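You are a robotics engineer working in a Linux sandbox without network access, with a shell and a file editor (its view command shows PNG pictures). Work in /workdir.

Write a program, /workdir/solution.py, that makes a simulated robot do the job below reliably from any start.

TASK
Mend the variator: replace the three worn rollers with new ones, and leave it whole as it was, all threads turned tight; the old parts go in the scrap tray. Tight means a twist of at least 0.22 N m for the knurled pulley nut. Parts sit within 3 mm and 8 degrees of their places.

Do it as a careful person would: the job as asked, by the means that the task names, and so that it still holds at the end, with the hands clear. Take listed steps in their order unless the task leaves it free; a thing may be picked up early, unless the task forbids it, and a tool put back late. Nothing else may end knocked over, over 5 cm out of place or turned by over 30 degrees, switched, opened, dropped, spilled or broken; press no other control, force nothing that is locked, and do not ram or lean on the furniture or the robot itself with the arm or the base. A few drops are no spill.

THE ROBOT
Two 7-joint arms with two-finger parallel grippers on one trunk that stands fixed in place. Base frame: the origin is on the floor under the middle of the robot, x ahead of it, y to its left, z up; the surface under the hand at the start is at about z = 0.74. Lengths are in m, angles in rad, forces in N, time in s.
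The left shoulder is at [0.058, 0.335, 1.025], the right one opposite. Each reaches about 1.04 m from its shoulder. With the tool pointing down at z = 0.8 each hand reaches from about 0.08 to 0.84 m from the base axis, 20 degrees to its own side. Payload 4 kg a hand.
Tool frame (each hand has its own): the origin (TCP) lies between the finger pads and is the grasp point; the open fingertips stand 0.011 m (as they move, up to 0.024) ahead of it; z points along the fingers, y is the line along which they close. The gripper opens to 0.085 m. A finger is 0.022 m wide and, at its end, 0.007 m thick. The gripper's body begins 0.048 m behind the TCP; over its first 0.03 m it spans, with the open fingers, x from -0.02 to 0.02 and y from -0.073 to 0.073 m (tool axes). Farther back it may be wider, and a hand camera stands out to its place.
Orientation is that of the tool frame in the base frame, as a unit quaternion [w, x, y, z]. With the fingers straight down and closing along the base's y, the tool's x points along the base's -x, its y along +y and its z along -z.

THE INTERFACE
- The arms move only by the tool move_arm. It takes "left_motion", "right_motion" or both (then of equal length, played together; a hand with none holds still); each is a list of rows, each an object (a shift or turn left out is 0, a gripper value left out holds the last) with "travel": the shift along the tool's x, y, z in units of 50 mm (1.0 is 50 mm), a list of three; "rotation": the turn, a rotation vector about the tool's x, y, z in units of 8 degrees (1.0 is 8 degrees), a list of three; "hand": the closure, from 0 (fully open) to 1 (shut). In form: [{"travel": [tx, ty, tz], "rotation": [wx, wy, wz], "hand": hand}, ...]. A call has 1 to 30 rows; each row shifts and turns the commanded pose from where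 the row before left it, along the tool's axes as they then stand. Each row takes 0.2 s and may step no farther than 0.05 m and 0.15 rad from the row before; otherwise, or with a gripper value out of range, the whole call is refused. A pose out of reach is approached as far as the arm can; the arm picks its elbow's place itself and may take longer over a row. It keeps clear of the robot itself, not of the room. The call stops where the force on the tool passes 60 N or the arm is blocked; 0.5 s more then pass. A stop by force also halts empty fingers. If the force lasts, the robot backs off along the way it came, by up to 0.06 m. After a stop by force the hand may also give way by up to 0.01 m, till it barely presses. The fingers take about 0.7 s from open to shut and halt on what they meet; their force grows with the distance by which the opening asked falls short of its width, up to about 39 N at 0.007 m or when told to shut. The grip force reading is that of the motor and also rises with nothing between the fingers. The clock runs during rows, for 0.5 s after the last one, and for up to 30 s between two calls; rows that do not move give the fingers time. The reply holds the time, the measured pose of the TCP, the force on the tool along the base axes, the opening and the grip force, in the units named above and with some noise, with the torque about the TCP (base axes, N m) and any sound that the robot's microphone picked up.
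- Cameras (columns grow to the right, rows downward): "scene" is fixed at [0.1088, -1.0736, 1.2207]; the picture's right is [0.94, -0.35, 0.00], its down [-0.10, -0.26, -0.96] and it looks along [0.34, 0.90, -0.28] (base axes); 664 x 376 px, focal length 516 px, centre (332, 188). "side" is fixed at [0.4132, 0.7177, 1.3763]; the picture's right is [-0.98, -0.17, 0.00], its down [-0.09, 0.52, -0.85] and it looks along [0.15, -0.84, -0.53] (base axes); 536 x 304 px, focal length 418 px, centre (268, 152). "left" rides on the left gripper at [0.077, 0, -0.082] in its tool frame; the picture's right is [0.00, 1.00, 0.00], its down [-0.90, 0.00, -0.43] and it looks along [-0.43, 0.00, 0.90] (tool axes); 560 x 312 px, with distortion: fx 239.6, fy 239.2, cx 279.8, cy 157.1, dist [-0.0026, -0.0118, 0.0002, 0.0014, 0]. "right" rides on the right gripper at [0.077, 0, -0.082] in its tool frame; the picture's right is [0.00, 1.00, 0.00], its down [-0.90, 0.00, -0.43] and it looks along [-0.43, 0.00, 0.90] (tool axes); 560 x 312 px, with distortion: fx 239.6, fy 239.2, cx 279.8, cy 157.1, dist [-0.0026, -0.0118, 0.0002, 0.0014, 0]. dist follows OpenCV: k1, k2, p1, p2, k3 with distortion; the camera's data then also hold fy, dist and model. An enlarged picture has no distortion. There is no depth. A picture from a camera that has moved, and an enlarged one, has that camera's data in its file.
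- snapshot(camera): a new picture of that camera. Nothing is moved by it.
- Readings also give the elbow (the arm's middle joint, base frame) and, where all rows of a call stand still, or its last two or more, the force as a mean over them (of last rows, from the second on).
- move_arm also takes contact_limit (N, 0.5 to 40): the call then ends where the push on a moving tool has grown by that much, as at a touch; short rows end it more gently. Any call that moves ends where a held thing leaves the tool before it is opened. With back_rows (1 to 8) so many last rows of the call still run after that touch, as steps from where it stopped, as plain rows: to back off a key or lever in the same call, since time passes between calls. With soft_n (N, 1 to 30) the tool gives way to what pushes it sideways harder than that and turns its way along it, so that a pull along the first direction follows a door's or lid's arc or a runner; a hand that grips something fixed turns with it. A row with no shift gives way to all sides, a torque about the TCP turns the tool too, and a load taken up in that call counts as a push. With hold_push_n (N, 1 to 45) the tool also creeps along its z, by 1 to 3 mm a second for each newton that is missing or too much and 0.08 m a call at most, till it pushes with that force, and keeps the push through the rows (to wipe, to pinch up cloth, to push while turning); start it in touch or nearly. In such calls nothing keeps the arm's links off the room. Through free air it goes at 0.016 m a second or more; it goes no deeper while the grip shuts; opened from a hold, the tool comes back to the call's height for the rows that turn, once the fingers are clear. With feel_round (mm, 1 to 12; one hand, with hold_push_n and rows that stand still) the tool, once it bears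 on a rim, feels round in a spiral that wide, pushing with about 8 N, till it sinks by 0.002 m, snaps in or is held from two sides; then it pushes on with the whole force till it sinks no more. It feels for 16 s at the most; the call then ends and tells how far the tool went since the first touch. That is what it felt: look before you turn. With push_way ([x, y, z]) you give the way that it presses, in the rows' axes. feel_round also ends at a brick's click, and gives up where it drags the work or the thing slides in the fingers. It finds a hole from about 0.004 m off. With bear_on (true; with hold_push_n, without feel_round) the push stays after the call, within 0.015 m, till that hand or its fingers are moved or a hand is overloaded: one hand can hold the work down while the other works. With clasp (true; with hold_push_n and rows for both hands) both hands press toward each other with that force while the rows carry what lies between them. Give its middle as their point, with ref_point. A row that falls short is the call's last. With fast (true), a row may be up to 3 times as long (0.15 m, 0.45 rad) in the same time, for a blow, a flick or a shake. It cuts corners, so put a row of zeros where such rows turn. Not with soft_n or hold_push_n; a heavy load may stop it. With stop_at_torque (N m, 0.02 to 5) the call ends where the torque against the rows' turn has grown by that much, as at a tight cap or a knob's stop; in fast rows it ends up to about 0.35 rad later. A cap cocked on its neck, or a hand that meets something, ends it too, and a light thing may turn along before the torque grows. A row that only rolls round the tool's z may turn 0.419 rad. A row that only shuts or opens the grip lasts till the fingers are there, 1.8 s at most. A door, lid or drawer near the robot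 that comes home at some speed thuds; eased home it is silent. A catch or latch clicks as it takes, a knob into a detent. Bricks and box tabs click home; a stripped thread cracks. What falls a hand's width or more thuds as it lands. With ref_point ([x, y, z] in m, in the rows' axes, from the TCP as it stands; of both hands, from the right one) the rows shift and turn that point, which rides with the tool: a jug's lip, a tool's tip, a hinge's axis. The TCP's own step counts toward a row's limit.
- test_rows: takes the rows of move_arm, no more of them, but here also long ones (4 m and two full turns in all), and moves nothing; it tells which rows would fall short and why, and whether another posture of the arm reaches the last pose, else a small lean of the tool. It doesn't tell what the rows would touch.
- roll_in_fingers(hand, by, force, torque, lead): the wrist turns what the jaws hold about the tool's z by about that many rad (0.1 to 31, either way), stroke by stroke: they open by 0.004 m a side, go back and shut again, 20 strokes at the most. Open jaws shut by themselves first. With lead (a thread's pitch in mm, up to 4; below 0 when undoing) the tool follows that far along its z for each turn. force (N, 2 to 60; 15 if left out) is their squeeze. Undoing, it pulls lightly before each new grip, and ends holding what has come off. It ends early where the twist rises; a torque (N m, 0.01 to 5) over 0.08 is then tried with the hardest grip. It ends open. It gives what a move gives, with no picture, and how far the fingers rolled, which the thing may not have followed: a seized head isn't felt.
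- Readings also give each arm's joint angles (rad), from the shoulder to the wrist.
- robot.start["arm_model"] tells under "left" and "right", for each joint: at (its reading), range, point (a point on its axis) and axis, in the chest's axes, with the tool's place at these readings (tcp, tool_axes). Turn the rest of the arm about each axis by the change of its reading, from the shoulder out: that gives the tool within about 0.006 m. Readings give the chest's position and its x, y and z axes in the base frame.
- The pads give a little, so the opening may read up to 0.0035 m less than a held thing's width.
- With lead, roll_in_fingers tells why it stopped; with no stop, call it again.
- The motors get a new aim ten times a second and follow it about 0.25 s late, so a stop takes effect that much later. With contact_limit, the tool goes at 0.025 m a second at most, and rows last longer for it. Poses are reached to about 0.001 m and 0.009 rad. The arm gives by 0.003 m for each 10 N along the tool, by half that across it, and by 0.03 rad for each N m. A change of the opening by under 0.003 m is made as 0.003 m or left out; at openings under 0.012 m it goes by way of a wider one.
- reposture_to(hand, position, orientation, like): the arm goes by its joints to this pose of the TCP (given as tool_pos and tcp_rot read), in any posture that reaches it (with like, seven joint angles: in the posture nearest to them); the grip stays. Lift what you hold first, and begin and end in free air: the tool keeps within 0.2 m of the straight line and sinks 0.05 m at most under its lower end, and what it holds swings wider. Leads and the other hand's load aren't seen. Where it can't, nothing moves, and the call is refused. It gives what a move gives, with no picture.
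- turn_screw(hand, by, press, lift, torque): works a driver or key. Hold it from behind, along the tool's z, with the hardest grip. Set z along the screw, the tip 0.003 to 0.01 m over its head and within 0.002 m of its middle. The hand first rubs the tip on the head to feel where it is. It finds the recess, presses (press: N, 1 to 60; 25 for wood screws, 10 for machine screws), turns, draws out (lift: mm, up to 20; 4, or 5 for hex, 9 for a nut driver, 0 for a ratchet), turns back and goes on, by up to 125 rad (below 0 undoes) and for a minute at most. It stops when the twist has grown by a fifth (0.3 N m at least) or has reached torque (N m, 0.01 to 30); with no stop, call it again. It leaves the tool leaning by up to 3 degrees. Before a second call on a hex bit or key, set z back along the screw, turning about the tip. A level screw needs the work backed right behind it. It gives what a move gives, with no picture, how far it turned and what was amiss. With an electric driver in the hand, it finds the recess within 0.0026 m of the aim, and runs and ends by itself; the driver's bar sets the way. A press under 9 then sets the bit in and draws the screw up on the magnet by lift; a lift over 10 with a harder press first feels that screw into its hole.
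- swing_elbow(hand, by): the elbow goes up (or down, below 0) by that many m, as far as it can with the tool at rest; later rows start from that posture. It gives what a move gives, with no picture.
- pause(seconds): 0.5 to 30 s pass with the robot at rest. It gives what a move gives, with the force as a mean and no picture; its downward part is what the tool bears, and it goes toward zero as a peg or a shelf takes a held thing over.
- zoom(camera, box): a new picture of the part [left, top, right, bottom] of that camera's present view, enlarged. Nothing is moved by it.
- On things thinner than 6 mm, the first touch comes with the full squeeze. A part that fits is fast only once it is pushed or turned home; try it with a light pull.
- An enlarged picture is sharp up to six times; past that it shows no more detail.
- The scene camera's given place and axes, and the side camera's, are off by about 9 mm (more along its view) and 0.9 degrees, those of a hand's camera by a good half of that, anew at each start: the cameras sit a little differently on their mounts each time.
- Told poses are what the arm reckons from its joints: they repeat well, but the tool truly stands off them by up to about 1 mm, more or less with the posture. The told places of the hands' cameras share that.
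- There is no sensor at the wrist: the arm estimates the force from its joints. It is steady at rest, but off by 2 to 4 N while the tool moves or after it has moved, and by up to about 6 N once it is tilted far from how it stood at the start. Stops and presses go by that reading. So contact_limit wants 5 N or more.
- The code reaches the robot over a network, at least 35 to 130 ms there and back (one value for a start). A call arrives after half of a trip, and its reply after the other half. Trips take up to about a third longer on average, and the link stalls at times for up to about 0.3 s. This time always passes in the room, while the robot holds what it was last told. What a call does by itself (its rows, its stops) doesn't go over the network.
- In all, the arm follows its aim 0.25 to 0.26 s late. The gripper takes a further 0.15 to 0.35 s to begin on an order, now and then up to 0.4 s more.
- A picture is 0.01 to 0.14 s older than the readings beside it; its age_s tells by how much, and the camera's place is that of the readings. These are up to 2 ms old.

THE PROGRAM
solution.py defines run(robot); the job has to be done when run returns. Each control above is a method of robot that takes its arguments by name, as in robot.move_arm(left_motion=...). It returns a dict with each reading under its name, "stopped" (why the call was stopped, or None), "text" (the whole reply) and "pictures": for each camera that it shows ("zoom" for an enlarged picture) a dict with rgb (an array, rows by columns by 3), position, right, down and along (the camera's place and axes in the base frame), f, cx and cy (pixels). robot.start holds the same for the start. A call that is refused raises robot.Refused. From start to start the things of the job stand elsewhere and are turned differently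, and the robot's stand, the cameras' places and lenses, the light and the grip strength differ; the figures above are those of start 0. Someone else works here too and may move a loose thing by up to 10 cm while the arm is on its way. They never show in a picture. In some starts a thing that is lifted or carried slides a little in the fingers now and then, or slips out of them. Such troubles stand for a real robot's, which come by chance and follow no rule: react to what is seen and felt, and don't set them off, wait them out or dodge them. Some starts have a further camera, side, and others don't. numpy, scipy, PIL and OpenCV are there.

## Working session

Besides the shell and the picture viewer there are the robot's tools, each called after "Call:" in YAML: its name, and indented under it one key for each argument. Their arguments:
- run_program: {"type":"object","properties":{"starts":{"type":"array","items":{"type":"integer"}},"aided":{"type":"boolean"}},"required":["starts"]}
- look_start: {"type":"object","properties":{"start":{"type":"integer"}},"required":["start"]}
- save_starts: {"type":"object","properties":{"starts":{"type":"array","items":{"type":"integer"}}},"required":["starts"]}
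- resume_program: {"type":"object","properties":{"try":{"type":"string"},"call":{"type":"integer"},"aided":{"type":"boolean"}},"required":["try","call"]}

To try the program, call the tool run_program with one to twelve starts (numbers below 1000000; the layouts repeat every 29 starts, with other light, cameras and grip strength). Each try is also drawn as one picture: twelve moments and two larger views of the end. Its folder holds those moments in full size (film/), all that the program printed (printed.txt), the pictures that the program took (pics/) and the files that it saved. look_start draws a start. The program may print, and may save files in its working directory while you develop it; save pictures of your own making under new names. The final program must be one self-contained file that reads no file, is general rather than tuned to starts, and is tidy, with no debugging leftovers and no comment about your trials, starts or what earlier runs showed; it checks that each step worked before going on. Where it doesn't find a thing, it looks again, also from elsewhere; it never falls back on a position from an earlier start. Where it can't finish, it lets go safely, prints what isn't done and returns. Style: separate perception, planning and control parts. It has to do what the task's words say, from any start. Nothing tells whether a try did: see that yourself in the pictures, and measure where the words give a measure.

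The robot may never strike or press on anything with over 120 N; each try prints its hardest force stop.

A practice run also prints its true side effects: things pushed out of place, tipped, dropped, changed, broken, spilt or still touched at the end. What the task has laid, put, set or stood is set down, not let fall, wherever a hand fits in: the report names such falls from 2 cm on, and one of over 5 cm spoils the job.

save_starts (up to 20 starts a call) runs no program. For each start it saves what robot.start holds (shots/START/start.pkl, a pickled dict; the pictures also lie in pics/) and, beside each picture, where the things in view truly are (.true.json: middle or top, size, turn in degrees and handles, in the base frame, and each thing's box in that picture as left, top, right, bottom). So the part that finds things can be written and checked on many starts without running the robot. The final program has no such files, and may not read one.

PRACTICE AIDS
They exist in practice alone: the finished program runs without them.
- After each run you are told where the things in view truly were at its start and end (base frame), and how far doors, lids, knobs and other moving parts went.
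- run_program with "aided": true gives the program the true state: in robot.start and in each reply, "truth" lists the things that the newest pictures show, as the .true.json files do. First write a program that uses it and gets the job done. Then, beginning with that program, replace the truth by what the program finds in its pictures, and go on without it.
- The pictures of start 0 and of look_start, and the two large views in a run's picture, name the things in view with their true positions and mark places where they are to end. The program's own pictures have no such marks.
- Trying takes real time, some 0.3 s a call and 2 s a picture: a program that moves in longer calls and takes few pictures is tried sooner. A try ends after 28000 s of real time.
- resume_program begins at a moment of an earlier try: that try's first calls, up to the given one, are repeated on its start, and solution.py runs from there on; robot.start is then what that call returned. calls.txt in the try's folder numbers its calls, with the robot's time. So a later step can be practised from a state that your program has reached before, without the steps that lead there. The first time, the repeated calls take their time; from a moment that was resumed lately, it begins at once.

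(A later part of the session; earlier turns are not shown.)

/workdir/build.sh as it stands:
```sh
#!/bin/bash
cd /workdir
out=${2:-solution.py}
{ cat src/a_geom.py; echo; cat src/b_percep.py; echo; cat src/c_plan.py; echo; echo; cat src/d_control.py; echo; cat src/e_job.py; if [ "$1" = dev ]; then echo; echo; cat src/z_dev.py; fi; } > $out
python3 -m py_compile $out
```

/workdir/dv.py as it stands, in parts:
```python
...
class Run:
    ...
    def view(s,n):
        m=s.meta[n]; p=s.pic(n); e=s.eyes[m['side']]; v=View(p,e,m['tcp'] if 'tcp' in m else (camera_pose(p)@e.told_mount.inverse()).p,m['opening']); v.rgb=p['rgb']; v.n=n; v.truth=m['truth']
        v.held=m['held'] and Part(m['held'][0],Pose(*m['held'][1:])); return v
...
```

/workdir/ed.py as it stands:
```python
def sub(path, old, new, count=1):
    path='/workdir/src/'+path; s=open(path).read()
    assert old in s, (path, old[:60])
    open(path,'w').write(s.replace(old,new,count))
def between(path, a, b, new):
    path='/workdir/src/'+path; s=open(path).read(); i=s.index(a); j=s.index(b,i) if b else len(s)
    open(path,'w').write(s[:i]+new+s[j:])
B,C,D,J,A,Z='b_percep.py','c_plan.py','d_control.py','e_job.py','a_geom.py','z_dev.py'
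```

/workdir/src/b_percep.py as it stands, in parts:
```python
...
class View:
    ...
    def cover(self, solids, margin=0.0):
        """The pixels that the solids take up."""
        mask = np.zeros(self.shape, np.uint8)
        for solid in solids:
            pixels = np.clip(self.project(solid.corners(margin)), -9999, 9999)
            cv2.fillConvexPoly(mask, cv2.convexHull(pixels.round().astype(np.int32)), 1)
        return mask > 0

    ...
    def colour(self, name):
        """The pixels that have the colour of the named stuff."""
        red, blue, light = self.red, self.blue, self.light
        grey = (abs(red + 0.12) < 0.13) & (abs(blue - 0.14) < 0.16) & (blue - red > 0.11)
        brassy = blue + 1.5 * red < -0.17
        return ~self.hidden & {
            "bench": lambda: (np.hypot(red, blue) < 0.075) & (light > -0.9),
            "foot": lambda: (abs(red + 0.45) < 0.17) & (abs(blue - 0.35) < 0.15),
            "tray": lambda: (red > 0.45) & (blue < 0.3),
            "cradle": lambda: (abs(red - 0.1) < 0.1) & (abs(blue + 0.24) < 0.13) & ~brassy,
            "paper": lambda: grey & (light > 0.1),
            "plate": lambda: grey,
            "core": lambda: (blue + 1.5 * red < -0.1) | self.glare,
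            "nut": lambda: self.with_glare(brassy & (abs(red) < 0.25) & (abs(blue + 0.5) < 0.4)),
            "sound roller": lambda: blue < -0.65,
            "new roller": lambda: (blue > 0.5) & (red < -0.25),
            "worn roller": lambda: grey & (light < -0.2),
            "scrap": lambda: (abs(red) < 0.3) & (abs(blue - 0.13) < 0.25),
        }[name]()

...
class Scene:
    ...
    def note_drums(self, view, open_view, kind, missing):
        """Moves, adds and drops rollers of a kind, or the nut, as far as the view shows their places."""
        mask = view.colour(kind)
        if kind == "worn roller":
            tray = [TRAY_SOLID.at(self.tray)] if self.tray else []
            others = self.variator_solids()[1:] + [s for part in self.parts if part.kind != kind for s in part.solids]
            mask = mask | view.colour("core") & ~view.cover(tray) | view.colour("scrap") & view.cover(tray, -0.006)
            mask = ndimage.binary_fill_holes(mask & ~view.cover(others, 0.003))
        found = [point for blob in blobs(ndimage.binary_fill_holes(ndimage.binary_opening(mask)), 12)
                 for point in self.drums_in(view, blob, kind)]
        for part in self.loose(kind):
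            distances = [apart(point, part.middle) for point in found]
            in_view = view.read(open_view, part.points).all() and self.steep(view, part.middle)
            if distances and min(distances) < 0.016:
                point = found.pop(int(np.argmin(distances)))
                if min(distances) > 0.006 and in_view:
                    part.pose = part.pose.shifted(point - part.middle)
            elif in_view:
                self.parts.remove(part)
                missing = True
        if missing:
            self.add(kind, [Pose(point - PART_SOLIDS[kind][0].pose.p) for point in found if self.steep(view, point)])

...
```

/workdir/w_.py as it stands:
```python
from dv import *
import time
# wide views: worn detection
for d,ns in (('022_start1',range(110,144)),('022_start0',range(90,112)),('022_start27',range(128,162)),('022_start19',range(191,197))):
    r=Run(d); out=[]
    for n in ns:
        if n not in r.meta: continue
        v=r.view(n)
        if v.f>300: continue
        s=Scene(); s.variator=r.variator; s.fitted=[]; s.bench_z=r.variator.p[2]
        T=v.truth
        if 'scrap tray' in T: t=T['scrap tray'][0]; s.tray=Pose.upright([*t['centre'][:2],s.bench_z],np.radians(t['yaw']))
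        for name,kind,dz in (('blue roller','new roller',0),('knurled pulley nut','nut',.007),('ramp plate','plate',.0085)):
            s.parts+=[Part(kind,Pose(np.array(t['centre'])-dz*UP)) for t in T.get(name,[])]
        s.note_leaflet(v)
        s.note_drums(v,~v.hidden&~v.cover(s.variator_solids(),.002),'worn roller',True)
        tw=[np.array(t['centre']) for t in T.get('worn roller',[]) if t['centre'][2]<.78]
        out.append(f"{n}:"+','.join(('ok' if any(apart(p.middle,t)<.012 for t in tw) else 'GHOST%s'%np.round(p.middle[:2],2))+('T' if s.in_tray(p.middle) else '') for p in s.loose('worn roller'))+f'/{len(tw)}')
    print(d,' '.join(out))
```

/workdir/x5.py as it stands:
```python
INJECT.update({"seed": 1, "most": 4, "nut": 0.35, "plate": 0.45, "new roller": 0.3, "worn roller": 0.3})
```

View /workdir/m.png

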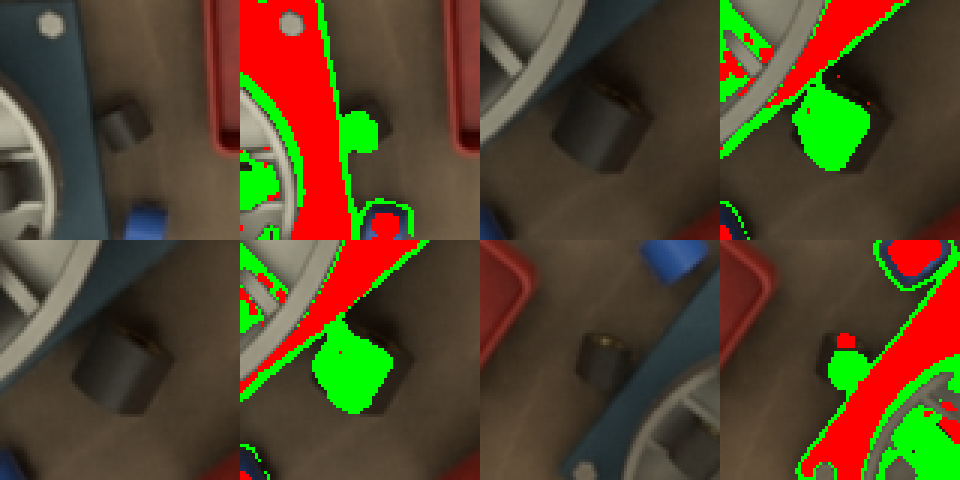

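```bash
cd /workdir && cat > e_.py <<'EOF'
from ed import *
sub(B, '''(blue + 1.5 * red < -0.1) | self.glare,''', '''(blue + 1.5 * red < -0.1) & (blue < 0.05) | self.glare,''')
sub(B, '''            mask = ndimage.binary_fill_holes(mask & ~view.cover(others, 0.003))
''', '''            free = ~view.cover(others, 0.003) & ~ndimage.binary_dilation(view.colour("foot"), iterations=2)
            mask = ndimage.binary_fill_holes(mask & free) & free
''')
EOF
python3 e_.py; python3 w_.py; cat g3.py | head -30
```

```text
022_start1 111:ok,okT/2 113:ok,okT/2 115:/2 117:/1 119:/1 121:okT,ok/2 123:/2 125:/1 131:okT,ok/2 133:ok/1 135:okT,ok/2 137:/1 139:okT/2 141:/1 143:GHOST[ 0.54 -0.54],okT/2
022_start0 92:ok/1 94:ok/1 96:/0 98:/0 100:/0 102:/0 104:/0 106:ok/1 108:/0 110:/0
022_start27 130:ok/1 133:ok/1 139:ok/1 142:ok/1 148:ok/1 150:ok/1 152:/1 154:/1 156:/0 158:/0 160:/1
022_start19 194:okT,okT,ok/3 196:okT,ok/2
from geo import *
from mont import mont
np.set_printoptions(precision=4,suppress=True,linewidth=170)
x=np.load('he0.npy'); he=x[:6].copy(); he[:3]+=0.0033*np.array([0,0.43,-0.903])
D='runs/009_start0/pics/'
def fit(P,circ,c,free):
    x=np.r_[c,np.ravel(circ)]
    for rng in (8,5,3,3):
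        obs=[]
        for p in P:
            for j in range(len(circ)):
                X,T=circle(x[:2],x[2+2*j],x[3+2*j],72); obs.append((p,j)+edge_search(p,he,X,T,rng))
        def res(x):
            out=[(((proj(p,he,circle(x[:2],x[2+2*j],x[3+2*j],72)[0])-f)*n).sum(1))[ok] for p,j,f,n,ok in obs]
            return np.r_[np.concatenate(out),(x[3::2]-np.array(circ)[:,1])*(10 if free else 1e5)]
        q=least_squares(res,x,x_scale=0.001,loss='cauchy',f_scale=0.5); x=q.x
    print(x,np.median(abs(q.fun))); return x
P=[load(D+f) for f in ('111_zoom.png','114_zoom.png')]
xp=fit(P,[(0.056,0.743),(0.015,0.757),(0.0083,0.757)],[0.6275,0.23],True)
pn=load(D+'132_zoom.png')
xn=fit([pn],[(0.0165,0.754),(0.006,0.754)],[0.5005,0.219],False)
def grid(im,half,res,st=10):
    n=im.shape[0]
    for k in np.arange(-80,81,st):
        i=int(round((k*1e-3+half)/res))
        if not 0<=i<n: continue
        for j in range(0,n,6):
            im[j,i]=(0,255,0); im[i,j]=(0,255,0)
        cv2.putText(im,str(k),(i+2,10),0,0.35,(0,255,255)); cv2.putText(im,str(-k),(0,i-2),0,0.35,(0,255,255))
    return im
```

```bash
cd /workdir && ./build.sh dev && cat x5.py >> solution.py && python3 -m pyflakes solution.py 2>&1 | head
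```

```text
python3.13: No module named pyflakes
```

Call:
run_program:
  starts: [0,1,2,19,22,23,27,38,3,5,11,20]
  aided: true

```text
start 0: the program ran to its end; ended at 748 s after 343 calls; force stops 0; side effects: none; picture: runs/023_start0/film.png
truly, at the start (base frame, m): blue roller middle [0.551, 0.081, 0.751], turned 71.0 degrees; blue roller middle [0.798, -0.014, 0.751], turned 172.0 degrees; yellow roller middle [0.66, 0.098, 0.801], turned 90.0 degrees; blue roller middle [0.418, -0.157, 0.751], turned -13.0 degrees; yellow roller middle [0.627, 0.041, 0.801], turned -150.0 degrees; ramp plate middle [0.661, 0.06, 0.822], turned -90.0 degrees; knurled pulley nut middle [0.66, 0.06, 0.838], turned -90.0 degrees; worn roller middle [0.66, 0.022, 0.801], turned -90.0 degrees; worn roller middle [0.627, 0.079, 0.801], turned 150.0 degrees; scrap tray top [0.696, -0.126, 0.744], turned -94.0 degrees; roller cradle middle [0.59, -0.16, 0.745], turned -90.0 degrees; roller cradle middle [0.73, 0.28, 0.745], turned -90.0 degrees; scrap tray middle [0.696, -0.126, 0.754], turned -94.0 degrees; roller cradle middle [0.78, -0.16, 0.745], turned -90.0 degrees
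truly, at the end (base frame, m): blue roller middle [0.692, 0.079, 0.801], turned -150.0 degrees; yellow roller middle [0.693, 0.041, 0.801], turned -30.0 degrees; blue roller middle [0.662, 0.022, 0.804], turned 149.0 degrees; yellow roller middle [0.66, 0.098, 0.801], turned 90.0 degrees; blue roller middle [0.627, 0.079, 0.802], turned 151.0 degrees; yellow roller middle [0.627, 0.041, 0.801], turned -150.0 degrees; ramp plate middle [0.697, 0.215, 0.748], turned -20.0 degrees; knurled pulley nut middle [0.646, 0.209, 0.747], turned -79.0 degrees; worn roller middle [0.691, -0.137, 0.755], turned -45.0 degrees; worn roller middle [0.702, -0.089, 0.753], turned -157.0 degrees; worn roller middle [0.668, -0.122, 0.755], turned 158.0 degrees; scrap tray top [0.696, -0.128, 0.744], turned -94.0 degrees; roller cradle middle [0.73, 0.28, 0.745], turned -90.0 degrees; roller cradle middle [0.59, -0.16, 0.745], turned -90.0 degrees
Not done: the new rollers are not all in; the ramp plate is off; the nut is not tight. Reason: the new roller cannot be gripped.
331s travel the plate slipped out of the fingers; 350s measure the plate is not where it was; 368s measure the plate is not where it was; 415s travel the worn roller slipped out of the fingers; 742s take_anyhow the new roller cannot be gripped; 748s END

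start 1: the program ran to its end; ended at 709 s after 333 calls; force stops 0; side effects: none; picture: runs/023_start1/film.png
truly, at the start (base frame, m): blue roller middle [0.465, -0.079, 0.751], turned -81.0 degrees; blue roller middle [0.725, 0.151, 0.751], turned -142.0 degrees; yellow roller middle [0.61, 0.148, 0.801], turned 90.0 degrees; blue roller middle [0.522, 0.063, 0.751], turned -66.0 degrees; yellow roller middle [0.577, 0.091, 0.801], turned -150.0 degrees; ramp plate middle [0.611, 0.11, 0.822], turned -90.0 degrees; knurled pulley nut middle [0.61, 0.11, 0.838], turned -90.0 degrees; worn roller middle [0.577, 0.129, 0.801], turned 150.0 degrees; scrap tray top [0.635, -0.139, 0.744], turned -91.0 degrees; roller cradle middle [0.54, -0.11, 0.745], turned -90.0 degrees; roller cradle middle [0.68, 0.33, 0.745], turned -90.0 degrees; scrap tray middle [0.635, -0.139, 0.754], turned -91.0 degrees; roller cradle middle [0.73, -0.11, 0.745], turned -90.0 degrees
truly, at the end (base frame, m): blue roller middle [0.465, -0.079, 0.751], turned -81.0 degrees; yellow roller middle [0.643, 0.091, 0.801], turned -30.0 degrees; blue roller middle [0.725, 0.151, 0.751], turned -142.0 degrees; yellow roller middle [0.61, 0.148, 0.801], turned 90.0 degrees; blue roller middle [0.634, 0.149, 0.803], turned 32.0 degrees; yellow roller middle [0.577, 0.091, 0.801], turned -150.0 degrees; ramp plate middle [0.405, 0.032, 0.748], turned -120.0 degrees; knurled pulley nut middle [0.595, 0.257, 0.747], turned -90.0 degrees; worn roller middle [0.655, -0.114, 0.755], turned 0.0 degrees; worn roller middle [0.616, -0.111, 0.755], turned -2.0 degrees; worn roller middle [0.62, -0.154, 0.753], turned 17.0 degrees; scrap tray top [0.636, -0.139, 0.744],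 turned -91.0 degrees; roller cradle middle [0.68, 0.33, 0.745], turned -90.0 degrees
Not done: the new rollers are not all in; the ramp plate is off; the nut is not tight. Reason: the new roller cannot be gripped.
393s travel the worn roller slipped out of the fingers; 470s travel the worn roller slipped out of the fingers; 576s travel the new roller slipped out of the fingers; 590s take_anyhow the new roller cannot be gripped; 702s take_anyhow the new roller cannot be gripped; 709s END

start 2: the program ran to its end; ended at 899 s after 430 calls; force stops 0; side effects: blue roller on the floor; picture: runs/023_start2/film.png
truly, at the start (base frame, m): blue roller middle [0.518, 0.109, 0.752], turned -7.0 degrees; yellow roller middle [0.643, 0.091, 0.801], turned -30.0 degrees; blue roller middle [0.4, -0.059, 0.751], turned 81.0 degrees; blue roller middle [0.464, -0.003, 0.751], turned -47.0 degrees; yellow roller middle [0.577, 0.091, 0.801], turned -150.0 degrees; ramp plate middle [0.611, 0.11, 0.822], turned -90.0 degrees; knurled pulley nut middle [0.61, 0.11, 0.838], turned -90.0 degrees; worn roller middle [0.61, 0.072, 0.801], turned -90.0 degrees; scrap tray top [0.638, -0.12, 0.744], turned -102.0 degrees; roller cradle middle [0.54, -0.11, 0.745], turned -90.0 degrees; scrap tray middle [0.638, -0.12, 0.754], turned -102.0 degrees; roller cradle middle [0.68, 0.33, 0.745], turned -90.0 degrees; roller cradle middle [0.73, -0.11, 0.745], turned -90.0 degrees
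truly, at the end (base frame, m): blue roller middle [0.642, 0.129, 0.801], turned 30.0 degrees; yellow roller middle [0.643, 0.091, 0.801], turned -30.0 degrees; blue roller middle [0.578, 0.129, 0.801], turned 150.0 degrees; yellow roller middle [0.61, 0.148, 0.801], turned 90.0 degrees; blue roller middle [0.051, -1.366, 0.012], turned 88.0 degrees; yellow roller middle [0.577, 0.091, 0.801], turned -150.0 degrees; ramp plate middle [0.581, 0.369, 0.748], turned -59.0 degrees; knurled pulley nut middle [0.597, 0.256, 0.747], turned 90.0 degrees; worn roller middle [0.632, -0.155, 0.756], turned -90.0 degrees; worn roller middle [0.625, -0.09, 0.756], turned -22.0 degrees; worn roller middle [0.637, -0.122, 0.756], turned 90.0 degrees; scrap tray top [0.638, -0.12, 0.744], turned -102.0 degrees; roller cradle middle [0.68, 0.33, 0.745], turned -90.0 degrees
Not done: the new rollers are not all in; the ramp plate is off; the nut is not tight. Reason: a new roller cannot be found.
520s travel the new roller slipped out of the fingers; 583s travel the new roller slipped out of the fingers; 616s find_missing a new roller cannot be found; 664s find_missing a new roller cannot be found; 896s find_missing a new roller cannot be found; 898s END

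start 19: the program ran to its end; ended at 923 s after 348 calls; force stops 0; side effects: none; picture: runs/023_start19/film.png
truly, at the start (base frame, m): blue roller middle [0.503, -0.027, 0.752], turned -36.0 degrees; blue roller middle [0.581, -0.162, 0.751], turned -100.0 degrees; blue roller middle [0.7, 0.098, 0.751], turned -27.0 degrees; yellow roller middle [0.627, 0.191, 0.801], turned -150.0 degrees; ramp plate middle [0.66, 0.21, 0.822], turned -90.0 degrees; knurled pulley nut middle [0.66, 0.21, 0.838], turned -90.0 degrees; worn roller middle [0.66, 0.172, 0.801], turned -90.0 degrees; scrap tray top [0.693, -0.032, 0.744], turned -98.0 degrees; roller cradle middle [0.591, -0.004, 0.745], turned -101.0 degrees; scrap tray middle [0.693, -0.032, 0.754], turned -98.0 degrees
truly, at the end (base frame, m): blue roller middle [0.694, 0.229, 0.801], turned 30.0 degrees; yellow roller middle [0.693, 0.191, 0.801], turned -30.0 degrees; blue roller middle [0.627, 0.23, 0.801], turned -30.0 degrees; blue roller middle [0.66, 0.171, 0.801], turned -90.0 degrees; yellow roller middle [0.627, 0.191, 0.801], turned -150.0 degrees; ramp plate middle [0.661, 0.21, 0.822], turned -90.0 degrees; knurled pulley nut middle [0.66, 0.21, 0.838], turned -80.0 degrees; worn roller middle [0.689, -0.06, 0.756], turned -180.0 degrees; worn roller middle [0.701, 0.008, 0.755], turned 68.0 degrees; worn roller middle [0.674, -0.029, 0.755], turned 158.0 degrees; scrap tray top [0.693, -0.032, 0.744], turned -98.0 degrees; roller cradle middle [0.73, 0.43, 0.745], turned -90.0 degrees
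325s travel the plate slipped out of the fingers; 444s travel the worn roller slipped out of the fingers; 554s travel the new roller slipped out of the fingers; 923s END

start 22: the program ran to its end; ended at 905 s after 413 calls; force stops 0; side effects: blue roller is still touched; picture: runs/023_start22/film.png
truly, at the start (base frame, m): blue roller middle [0.746, 0.074, 0.751], turned 163.0 degrees; blue roller middle [0.407, -0.159, 0.749], turned 3.0 degrees; yellow roller middle [0.61, 0.098, 0.801], turned 90.0 degrees; blue roller middle [0.501, 0.161, 0.751], turned 80.0 degrees; yellow roller middle [0.577, 0.041, 0.801], turned -150.0 degrees; ramp plate middle [0.61, 0.06, 0.822], turned -90.0 degrees; knurled pulley nut middle [0.61, 0.06, 0.838], turned -90.0 degrees; worn roller middle [0.61, 0.022, 0.801], turned -90.0 degrees; worn roller middle [0.577, 0.079, 0.801], turned 150.0 degrees; scrap tray top [0.646, -0.166, 0.744], turned -90.0 degrees; roller cradle middle [0.417, -0.062, 0.745], turned -104.0 degrees; scrap tray middle [0.646, -0.166, 0.754], turned -90.0 degrees; roller cradle middle [0.73, -0.16, 0.745], turned -90.0 degrees
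truly, at the end (base frame, m): blue roller middle [0.746, 0.074, 0.751], turned 163.0 degrees; yellow roller middle [0.643, 0.041, 0.801], turned -30.0 degrees; blue roller middle [0.056, 0.066, 0.751], turned -177.0 degrees; yellow roller middle [0.61, 0.098, 0.801], turned 90.0 degrees; blue roller middle [0.694, 0.124, 0.751], turned -147.0 degrees; yellow roller middle [0.577, 0.041, 0.801], turned -150.0 degrees; ramp plate middle [0.501, -0.097, 0.748], turned -124.0 degrees; knurled pulley nut middle [0.596, 0.208, 0.747], turned -94.0 degrees; worn roller middle [0.658, -0.177, 0.756], turned -23.0 degrees; worn roller middle [0.647, -0.14, 0.755], turned -67.0 degrees; worn roller middle [0.616, -0.181, 0.756], turned -180.0 degrees; scrap tray top [0.646, -0.166, 0.744], turned -90.0 degrees; roller cradle middle [0.68, 0.28, 0.745], turned -90.0 degrees
Not done: the new rollers are not all in; the ramp plate is off; the nut is not tight. Reason: a new roller cannot be found.
453s travel the new roller slipped out of the fingers; 527s travel the new roller slipped out of the fingers; 570s find_missing a new roller cannot be found; 601s find_missing a new roller cannot be found; 900s find_missing a new roller cannot be found; 905s END

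start 23: the program ran to its end; ended at 1092 s after 433 calls; force stops 0; side effects: none; picture: runs/023_start23/film.png
truly, at the start (base frame, m): blue roller middle [0.763, 0.049, 0.751], turned -88.0 degrees; blue roller middle [0.789, -0.041, 0.751], turned 25.0 degrees; blue roller middle [0.753, -0.134, 0.751], turned 5.0 degrees; yellow roller middle [0.627, -0.059, 0.801], turned -150.0 degrees; ramp plate middle [0.661, -0.04, 0.822], turned -90.0 degrees; knurled pulley nut middle [0.66, -0.04, 0.838], turned -90.0 degrees; worn roller middle [0.66, -0.078, 0.801], turned -90.0 degrees; scrap tray top [0.511, -0.073, 0.744], turned -64.0 degrees; scrap tray middle [0.511, -0.073, 0.754], turned -64.0 degrees; roller cradle middle [0.59, -0.26, 0.745], turned -90.0 degrees; roller cradle middle [0.73, 0.18, 0.745], turned -90.0 degrees
truly, at the end (base frame, m): blue roller middle [0.66, -0.077, 0.801], turned 90.0 degrees; blue roller middle [0.628, -0.021, 0.801], turned -30.0 degrees; blue roller middle [0.692, -0.021, 0.801], turned 30.0 degrees; yellow roller middle [0.627, -0.059, 0.801], turned -150.0 degrees; ramp plate middle [0.66, -0.04, 0.822], turned -90.0 degrees; knurled pulley nut middle [0.66, -0.04, 0.838], turned 84.0 degrees; worn roller middle [0.531, -0.108, 0.755], turned -67.0 degrees; worn roller middle [0.54, -0.073, 0.756], turned -60.0 degrees; worn roller middle [0.518, -0.086, 0.755], turned -158.0 degrees; scrap tray top [0.511, -0.073, 0.744], turned -64.0 degrees; roller cradle middle [0.59, -0.26, 0.745], turned -90.0 degrees
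394s travel the worn roller slipped out of the fingers; 446s travel the worn roller slipped out of the fingers; 630s travel the new roller slipped out of the fingers; 717s travel the new roller slipped out of the fingers; 1092s END

start 27: the program ran to its end; ended at 720 s after 360 calls; force stops 0; side effects: none; picture: runs/023_start27/film.png
truly, at the start (base frame, m): blue roller middle [0.626, -0.209, 0.751], turned 6.0 degrees; yellow roller middle [0.693, 0.141, 0.801], turned -30.0 degrees; blue roller middle [0.643, 0.062, 0.751], turned 155.0 degrees; blue roller middle [0.408, 0.092, 0.751], turned 86.0 degrees; yellow roller middle [0.627, 0.141, 0.801], turned -150.0 degrees; ramp plate middle [0.661, 0.16, 0.822], turned -90.0 degrees; knurled pulley nut middle [0.66, 0.16, 0.838], turned -90.0 degrees; worn roller middle [0.66, 0.122, 0.801], turned -90.0 degrees; worn roller middle [0.627, 0.179, 0.801], turned 150.0 degrees; scrap tray top [0.698, -0.033, 0.744], turned -92.0 degrees; roller cradle middle [0.59, -0.06, 0.745], turned -90.0 degrees; scrap tray middle [0.698, -0.033, 0.754], turned -92.0 degrees
truly, at the end (base frame, m): blue roller middle [0.626, -0.209, 0.751], turned 6.0 degrees; yellow roller middle [0.693, 0.141, 0.801], turned -30.0 degrees; blue roller middle [0.643, 0.062, 0.751], turned 155.0 degrees; yellow roller middle [0.66, 0.198, 0.801], turned 90.0 degrees; blue roller middle [0.408, 0.092, 0.751], turned 86.0 degrees; yellow roller middle [0.627, 0.141, 0.801], turned -150.0 degrees; ramp plate middle [0.553, 0.096, 0.757], turned -105.0 degrees; knurled pulley nut middle [0.644, 0.304, 0.747], turned -21.0 degrees; worn roller middle [0.66, 0.122, 0.801], turned -90.0 degrees; worn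 roller middle [0.681, 0.051, 0.752], turned 7.0 degrees; worn roller middle [0.627, 0.179, 0.801], turned 150.0 degrees; scrap tray top [0.698, -0.033, 0.744], turned -92.0 degrees; roller cradle middle [0.73, 0.38, 0.745], turned -90.0 degrees
Not done: the new rollers are not all in; the worn rollers are not all in the tray; the ramp plate is off; the nut is not tight. Reason: the worn roller cannot be gripped.
282s travel the nut slipped out of the fingers; 342s travel the plate slipped out of the fingers; 376s travel the worn roller slipped out of the fingers; 393s measure the worn roller is not where it was; 714s take_anyhow the worn roller cannot be gripped; 720s END

start 38: the program ran to its end; ended at 848 s after 409 calls; force stops 0; side effects: blue roller is still touched; picture: runs/023_start38/film.png
truly, at the start (base frame, m): blue roller middle [0.714, 0.113, 0.751], turned -43.0 degrees; blue roller middle [0.421, -0.063, 0.751], turned 30.0 degrees; yellow roller middle [0.61, 0.098, 0.801], turned 90.0 degrees; blue roller middle [0.684, -0.028, 0.751], turned 15.0 degrees; yellow roller middle [0.577, 0.041, 0.801], turned -150.0 degrees; ramp plate middle [0.61, 0.06, 0.822], turned -90.0 degrees; knurled pulley nut middle [0.61, 0.06, 0.838], turned -90.0 degrees; worn roller middle [0.61, 0.022, 0.801], turned -90.0 degrees; scrap tray top [0.642, -0.167, 0.744], turned -100.0 degrees; roller cradle middle [0.54, -0.16, 0.745], turned -90.0 degrees; scrap tray middle [0.642, -0.167, 0.754], turned -100.0 degrees; roller cradle middle [0.68, 0.28, 0.745], turned -90.0 degrees; roller cradle middle [0.73, -0.16, 0.745], turned -90.0 degrees; leaflet middle [0.853, 0.153, 0.873], turned -91.0 degrees
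truly, at the end (base frame, m): blue roller middle [0.714, 0.113, 0.751], turned -43.0 degrees; yellow roller middle [0.643, 0.041, 0.801], turned -30.0 degrees; blue roller middle [0.17, -0.274, 0.745], turned 0.0 degrees; yellow roller middle [0.61, 0.098, 0.801], turned 90.0 degrees; blue roller middle [0.684, -0.028, 0.751], turned 15.0 degrees; yellow roller middle [0.577, 0.041, 0.801], turned -150.0 degrees; ramp plate middle [0.42, 0.064, 0.748], turned -93.0 degrees; knurled pulley nut middle [0.553, 0.208, 0.747], turned 36.0 degrees; worn roller middle [0.655, -0.184, 0.756], turned -22.0 degrees; worn roller middle [0.65, -0.132, 0.753], turned -12.0 degrees; worn roller middle [0.625, -0.165, 0.755], turned 158.0 degrees; scrap tray top [0.642, -0.167, 0.744], turned -100.0 degrees; roller cradle middle [0.68, 0.28, 0.745], turned -90.0 degrees; roller cradle middle [0.54, -0.16, 0.745], turned -90.0 degrees
Not done: the new rollers are not all in; the worn rollers are not all in the tray; the ramp plate is off; the nut is not tight. Reason: a new roller cannot be found.
289s travel the nut slipped out of the fingers; 352s travel the worn roller slipped out of the fingers; 487s travel the new roller slipped out of the fingers; 526s travel the new roller slipped out of the fingers; 843s find_missing a new roller cannot be found; 848s END

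start 3: the program ran to its end; ended at 988 s after 396 calls; force stops 0; side effects: none; picture: runs/023_start3/film.png
truly, at the start (base frame, m): blue roller middle [0.4, 0.062, 0.751], turned -32.0 degrees; blue roller middle [0.731, 0.202, 0.751], turned 28.0 degrees; blue roller middle [0.577, -0.117, 0.751], turned -158.0 degrees; yellow roller middle [0.577, 0.191, 0.801], turned -150.0 degrees; ramp plate middle [0.611, 0.21, 0.822], turned -90.0 degrees; knurled pulley nut middle [0.61, 0.21, 0.838], turned -90.0 degrees; worn roller middle [0.61, 0.172, 0.801], turned -90.0 degrees; scrap tray top [0.635, -0.004, 0.744], turned -107.0 degrees; roller cradle middle [0.54, -0.01, 0.745], turned -90.0 degrees; scrap tray middle [0.635, -0.004, 0.754], turned -107.0 degrees; roller cradle middle [0.68, 0.43, 0.745], turned -90.0 degrees; roller cradle middle [0.73, -0.01, 0.745], turned -90.0 degrees
truly, at the end (base frame, m): blue roller middle [0.611, 0.172, 0.801], turned -90.0 degrees; yellow roller middle [0.643, 0.191, 0.801], turned -30.0 degrees; blue roller middle [0.577, 0.229, 0.801], turned 150.0 degrees; blue roller middle [0.643, 0.229, 0.801], turned -150.0 degrees; yellow roller middle [0.577, 0.191, 0.801], turned -150.0 degrees; ramp plate middle [0.611, 0.21, 0.822], turned -90.0 degrees; knurled pulley nut middle [0.61, 0.21, 0.838], turned -84.0 degrees; worn roller middle [0.653, -0.011, 0.756], turned -17.0 degrees; worn roller middle [0.646, 0.035, 0.756], turned 68.0 degrees; worn roller middle [0.617, 0.001, 0.756], turned 158.0 degrees; scrap tray top [0.635, -0.004, 0.744], turned -107.0 degrees; roller cradle middle [0.68, 0.43, 0.745], turned -90.0 degrees
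319s travel the plate slipped out of the fingers; 448s travel the worn roller slipped out of the fingers; 494s travel the new roller slipped out of the fingers; 539s travel the new roller slipped out of the fingers; 634s find_missing a new roller cannot be found; 988s END

start 5: the program ran to its end; ended at 886 s after 427 calls; force stops 0; side effects: blue roller is still touched; picture: runs/023_start5/film.png
truly, at the start (base frame, m): blue roller middle [0.563, 0.252, 0.751], turned 104.0 degrees; blue roller middle [0.481, 0.077, 0.751], turned 55.0 degrees; blue roller middle [0.689, 0.008, 0.751], turned 85.0 degrees; yellow roller middle [0.577, 0.091, 0.801], turned -150.0 degrees; ramp plate middle [0.611, 0.11, 0.822], turned -90.0 degrees; knurled pulley nut middle [0.61, 0.11, 0.838], turned -90.0 degrees; worn roller middle [0.61, 0.072, 0.801], turned -90.0 degrees; worn roller middle [0.577, 0.129, 0.801], turned 150.0 degrees; scrap tray top [0.643, -0.098, 0.744], turned -89.0 degrees; roller cradle middle [0.68, 0.33, 0.745], turned -90.0 degrees; roller cradle middle [0.54, -0.11, 0.745], turned -90.0 degrees; scrap tray middle [0.643, -0.098, 0.754], turned -89.0 degrees; roller cradle middle [0.73, -0.11, 0.745], turned -90.0 degrees
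truly, at the end (base frame, m): blue roller middle [0.563, 0.252, 0.751], turned 104.0 degrees; blue roller middle [0.169, 0.451, 0.744], turned 0.0 degrees; blue roller middle [0.689, 0.008, 0.751], turned 85.0 degrees; ramp plate middle [0.549, 0.385, 0.748], turned -133.0 degrees; knurled pulley nut middle [0.468, -0.016, 0.747], turned -90.0 degrees; worn roller middle [0.623, -0.09, 0.756], turned -157.0 degrees; scrap tray top [0.643, -0.099, 0.744], turned -89.0 degrees; roller cradle middle [0.68, 0.33, 0.745], turned -90.0 degrees
Not done: the new rollers are not all in; the ramp plate is off; the nut is not tight. Reason: a new roller cannot be found.
331s travel the plate slipped out of the fingers; 347s measure the plate is not where it was; 368s measure the plate is not where it was; 447s travel the worn roller slipped out of the fingers; 881s find_missing a new roller cannot be found; 886s END

start 11: the program ran to its end; ended at 975 s after 357 calls; force stops 0; side effects: none; picture: runs/023_start11/film.png
truly, at the start (base frame, m): blue roller middle [0.821, 0.08, 0.751], turned 152.0 degrees; blue roller middle [0.494, 0.033, 0.751], turned -155.0 degrees; yellow roller middle [0.71, 0.148, 0.801], turned 90.0 degrees; blue roller middle [0.548, 0.024, 0.751], turned 114.0 degrees; ramp plate middle [0.71, 0.11, 0.822], turned -90.0 degrees; knurled pulley nut middle [0.71, 0.11, 0.838], turned -90.0 degrees; worn roller middle [0.677, 0.129, 0.801], turned 150.0 degrees; scrap tray top [0.734, -0.132, 0.744], turned -83.0 degrees; roller cradle middle [0.64, -0.11, 0.745], turned -90.0 degrees
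truly, at the end (base frame, m): blue roller middle [0.709, 0.072, 0.801], turned 90.0 degrees; yellow roller middle [0.743, 0.091, 0.801], turned -30.0 degrees; blue roller middle [0.743, 0.13, 0.801], turned -150.0 degrees; yellow roller middle [0.71, 0.148, 0.801], turned 90.0 degrees; blue roller middle [0.678, 0.13, 0.801], turned 150.0 degrees; ramp plate middle [0.711, 0.111, 0.822], turned -90.0 degrees; knurled pulley nut middle [0.71, 0.11, 0.838], turned -82.0 degrees; worn roller middle [0.737, -0.147, 0.755], turned -22.0 degrees; worn roller middle [0.749, -0.105, 0.756], turned 0.0 degrees; worn roller middle [0.711, -0.108, 0.755], turned -180.0 degrees; scrap tray top [0.734, -0.132, 0.744], turned -83.0 degrees
332s travel the nut slipped out of the fingers; 396s travel the worn roller slipped out of the fingers; 598s travel the new roller slipped out of the fingers; 975s END

start 20: the program ran to its end; ended at 930 s after 346 calls; force stops 0; side effects: none; picture: runs/023_start20/film.png
truly, at the start (base frame, m): blue roller middle [0.513, -0.014, 0.751], turned 71.0 degrees; blue roller middle [0.408, -0.125, 0.751], turned -171.0 degrees; yellow roller middle [0.61, 0.098, 0.801], turned 90.0 degrees; blue roller middle [0.49, 0.077, 0.751], turned -154.0 degrees; yellow roller middle [0.577, 0.041, 0.801], turned -150.0 degrees; ramp plate middle [0.61, 0.06, 0.822], turned -90.0 degrees; knurled pulley nut middle [0.61, 0.06, 0.838], turned -90.0 degrees; worn roller middle [0.61, 0.022, 0.801], turned -90.0 degrees; worn roller middle [0.577, 0.079, 0.801], turned 150.0 degrees; scrap tray top [0.627, -0.105, 0.744], turned -101.0 degrees; roller cradle middle [0.68, 0.28, 0.745], turned -90.0 degrees; roller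 cradle middle [0.54, -0.16, 0.745], turned -90.0 degrees; scrap tray middle [0.627, -0.105, 0.754], turned -101.0 degrees
truly, at the end (base frame, m): blue roller middle [0.577, 0.078, 0.801], turned 150.0 degrees; yellow roller middle [0.643, 0.041, 0.801], turned -30.0 degrees; blue roller middle [0.611, 0.022, 0.801], turned 90.0 degrees; yellow roller middle [0.61, 0.098, 0.801], turned 90.0 degrees; blue roller middle [0.643, 0.079, 0.801], turned 30.0 degrees; yellow roller middle [0.577, 0.041, 0.801], turned -150.0 degrees; ramp plate middle [0.611, 0.061, 0.822], turned -90.0 degrees; knurled pulley nut middle [0.61, 0.06, 0.838], turned -94.0 degrees; worn roller middle [0.604, -0.129, 0.755], turned 0.0 degrees; worn roller middle [0.635, -0.064, 0.755], turned 68.0 degrees; worn roller middle [0.631, -0.093, 0.755], turned 67.0 degrees; scrap tray top [0.627, -0.105, 0.744], turned -101.0 degrees; roller cradle middle [0.68, 0.28, 0.745], turned -90.0 degrees; roller cradle middle [0.54, -0.16, 0.745], turned -90.0 degrees
323s take_off_plate the plate sticks; 346s travel the plate slipped out of the fingers; 478s travel the new roller slipped out of the fingers; 930s END
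```

```bash
cd /workdir && for s in 0 1 2 19 22 23 27 38 3 5 11 20; do echo == $s; grep -E "DROP new|new roller slipped| search " runs/023_start$s/log.txt | grep -A2 "DROP new" | grep -v "TROUBLE\|^--\|search ->" | sed -E 's/  +/ /g; s/0\.([0-9]{3})/.\1/g; s/variator \[([^ ]*) +([^ ]*) [^]]*\]/V \1 \2/' | cut -c1-200; done
```

```text
== 0
 641.9 #270 DROP new roller row 13 V .6594 .0602 [([.692, .079, .801], 0), ([.798, -.014, .751], 0), ([.627, .079, .802], 153)]
 681.4 #296 DROP new roller row 10 V .6594 .0602 [([.692, .079, .801], 0), ([.662, .022, .804], 106), ([.627, .079, .802], 153)]
== 1
 574.6 #242 DROP new roller row 24 V .6099 .1102 [([.465, -.079, .751], 0), ([.725, .151, .751], 0), ([.634, .149, .803], 125)]
== 2
 518.4 #194 DROP new roller row 7 V .6092 .1096 [([.642, .129, .801], 60), ([.578, .129, .801], 0), ([.618, .025, .751], 23)]
 526.4 #200 search [.5878 .0642 .8788]
 580.8 #231 DROP new roller row 5 V .6092 .1096 [([.642, .129, .801], 60), ([.578, .129, .801], 0), ([.071, -.842, .012], 167)]
 590.4 #237 search [.5259 .0423 .8635]
== 19
 552.2 #224 DROP new roller row 14 V .6599 .2104 [([.694, .229, .801], 64), ([.603, 0.1, .752], 63), ([.836, .161, .752], 17)]
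 560.3 #230 search [.6171 .131 .8785]
== 22
 451.6 #155 DROP new roller row 11 V .6095 .0601 [([.746, .074, .751], 0), ([.407, -.159, .749], 90), ([.694, .124, .751], 72)]
 459.3 #161 search [.5707 .1202 .8805]
== 23
 627.8 #251 DROP new roller row 2 V  .6592 [([.747, .101, .752], 87), ([.792, -.041, .752], 0), ([.692, -.021, .801], 2)]
 636.4 #257 search [ .7853 -.0439 .8937]
 714.5 #307 DROP new roller row 8 V  .6592 [([.759, 0.09, .752], 28), ([.628, -.021, .801], 15), ([.692, -.021, .801], 2)]
 723.9 #313 search [ .715 -.0486 .8793]
== 27
== 38
 485.7 #185 DROP new roller row 18 V 0.61 .0609 [([.714, .113, .751], 0), ([.489, -.019, .752], 86), ([.684, -.028, .751], 0)]
 493.1 #191 search [ .5042 -.0093 .8951]
 524.9 #212 DROP new roller row 9 V 0.61 .0609 [([.714, .113, .751], 0), ([0.17, -.274, .745], 28), ([.684, -.028, .751], 0)]
 532.5 #218 search [.6203 .0659 .8947]
== 3
 492.4 #187 DROP new roller row 13 V .6096 .2099 [([.782, 0.12, .751], 104), ([.731, .202, .751], 0), ([.577, -.117, .751], 0)]
 500.6 #193 search [.6196 .2132 .8946]
 537.1 #217 DROP new roller row 4 V .6096 .2099 [([.782, 0.12, .751], 104), ([.702, .058, .751], 67), ([.577, -.117, .751], 0)]
 545.1 #223 search [.6617 .2199 .8801]
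== 5
 582.6 #236 DROP new roller row 6 V .6099 0.11 [([.563, .252, .751], 0), ([.169, 0.45, .744], 87), ([.689, .008, .751], 0)]
 590.8 #242 search [.5713 .1046 .8951]
== 11
 596.9 #228 DROP new roller row 8 V .7095 .1103 [([.841, .035, .749], 90), ([.743, 0.13, .801], 1), ([.678, 0.13, .801], 0)]
 605.5 #234 search [.7381 .0781 .8604]
== 20
 476.7 #174 DROP new roller row 13 V .6106 .061 [([.513, -.014, .751], 0), ([.408, -.125, .751], 0), ([.639, .079, .807], 136)]
```

```bash
cd /workdir && ls && wc -l src/*.py && cat build.sh && cat x5.py
```

```text
__pycache__
ba.py
ba2.py
ba3.py
build.sh
c1.py
cases.py
dv.py
e1.py
e_.py
ed.py
g1.py
g2.py
g3.py
geo.py
he0.npy
lg.sh
lib.py
m.png
m1.png
mont.py
p1.py
pics
runs
shots
solution.py
src
src_bak_022
start0
summ.py
t1.py
t2.py
t3.py
t4.py
t5.py
t6.py
t7.py
tp.py
v_.py
w_.py
x1.py
x2.py
x3.py
x4.py
x5.py
   259 src/a_geom.py
   815 src/b_percep.py
   305 src/c_plan.py
   172 src/d_control.py
   559 src/e_job.py
   213 src/z_dev.py
  2323 total
#!/bin/bash
cd /workdir
out=${2:-solution.py}
{ cat src/a_geom.py; echo; cat src/b_percep.py; echo; cat src/c_plan.py; echo; echo; cat src/d_control.py; echo; cat src/e_job.py; if [ "$1" = dev ]; then echo; echo; cat src/z_dev.py; fi; } > $out
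python3 -m py_compile $out
INJECT.update({"seed": 1, "most": 4, "nut": 0.35, "plate": 0.45, "new roller": 0.3, "worn roller": 0.3})
```

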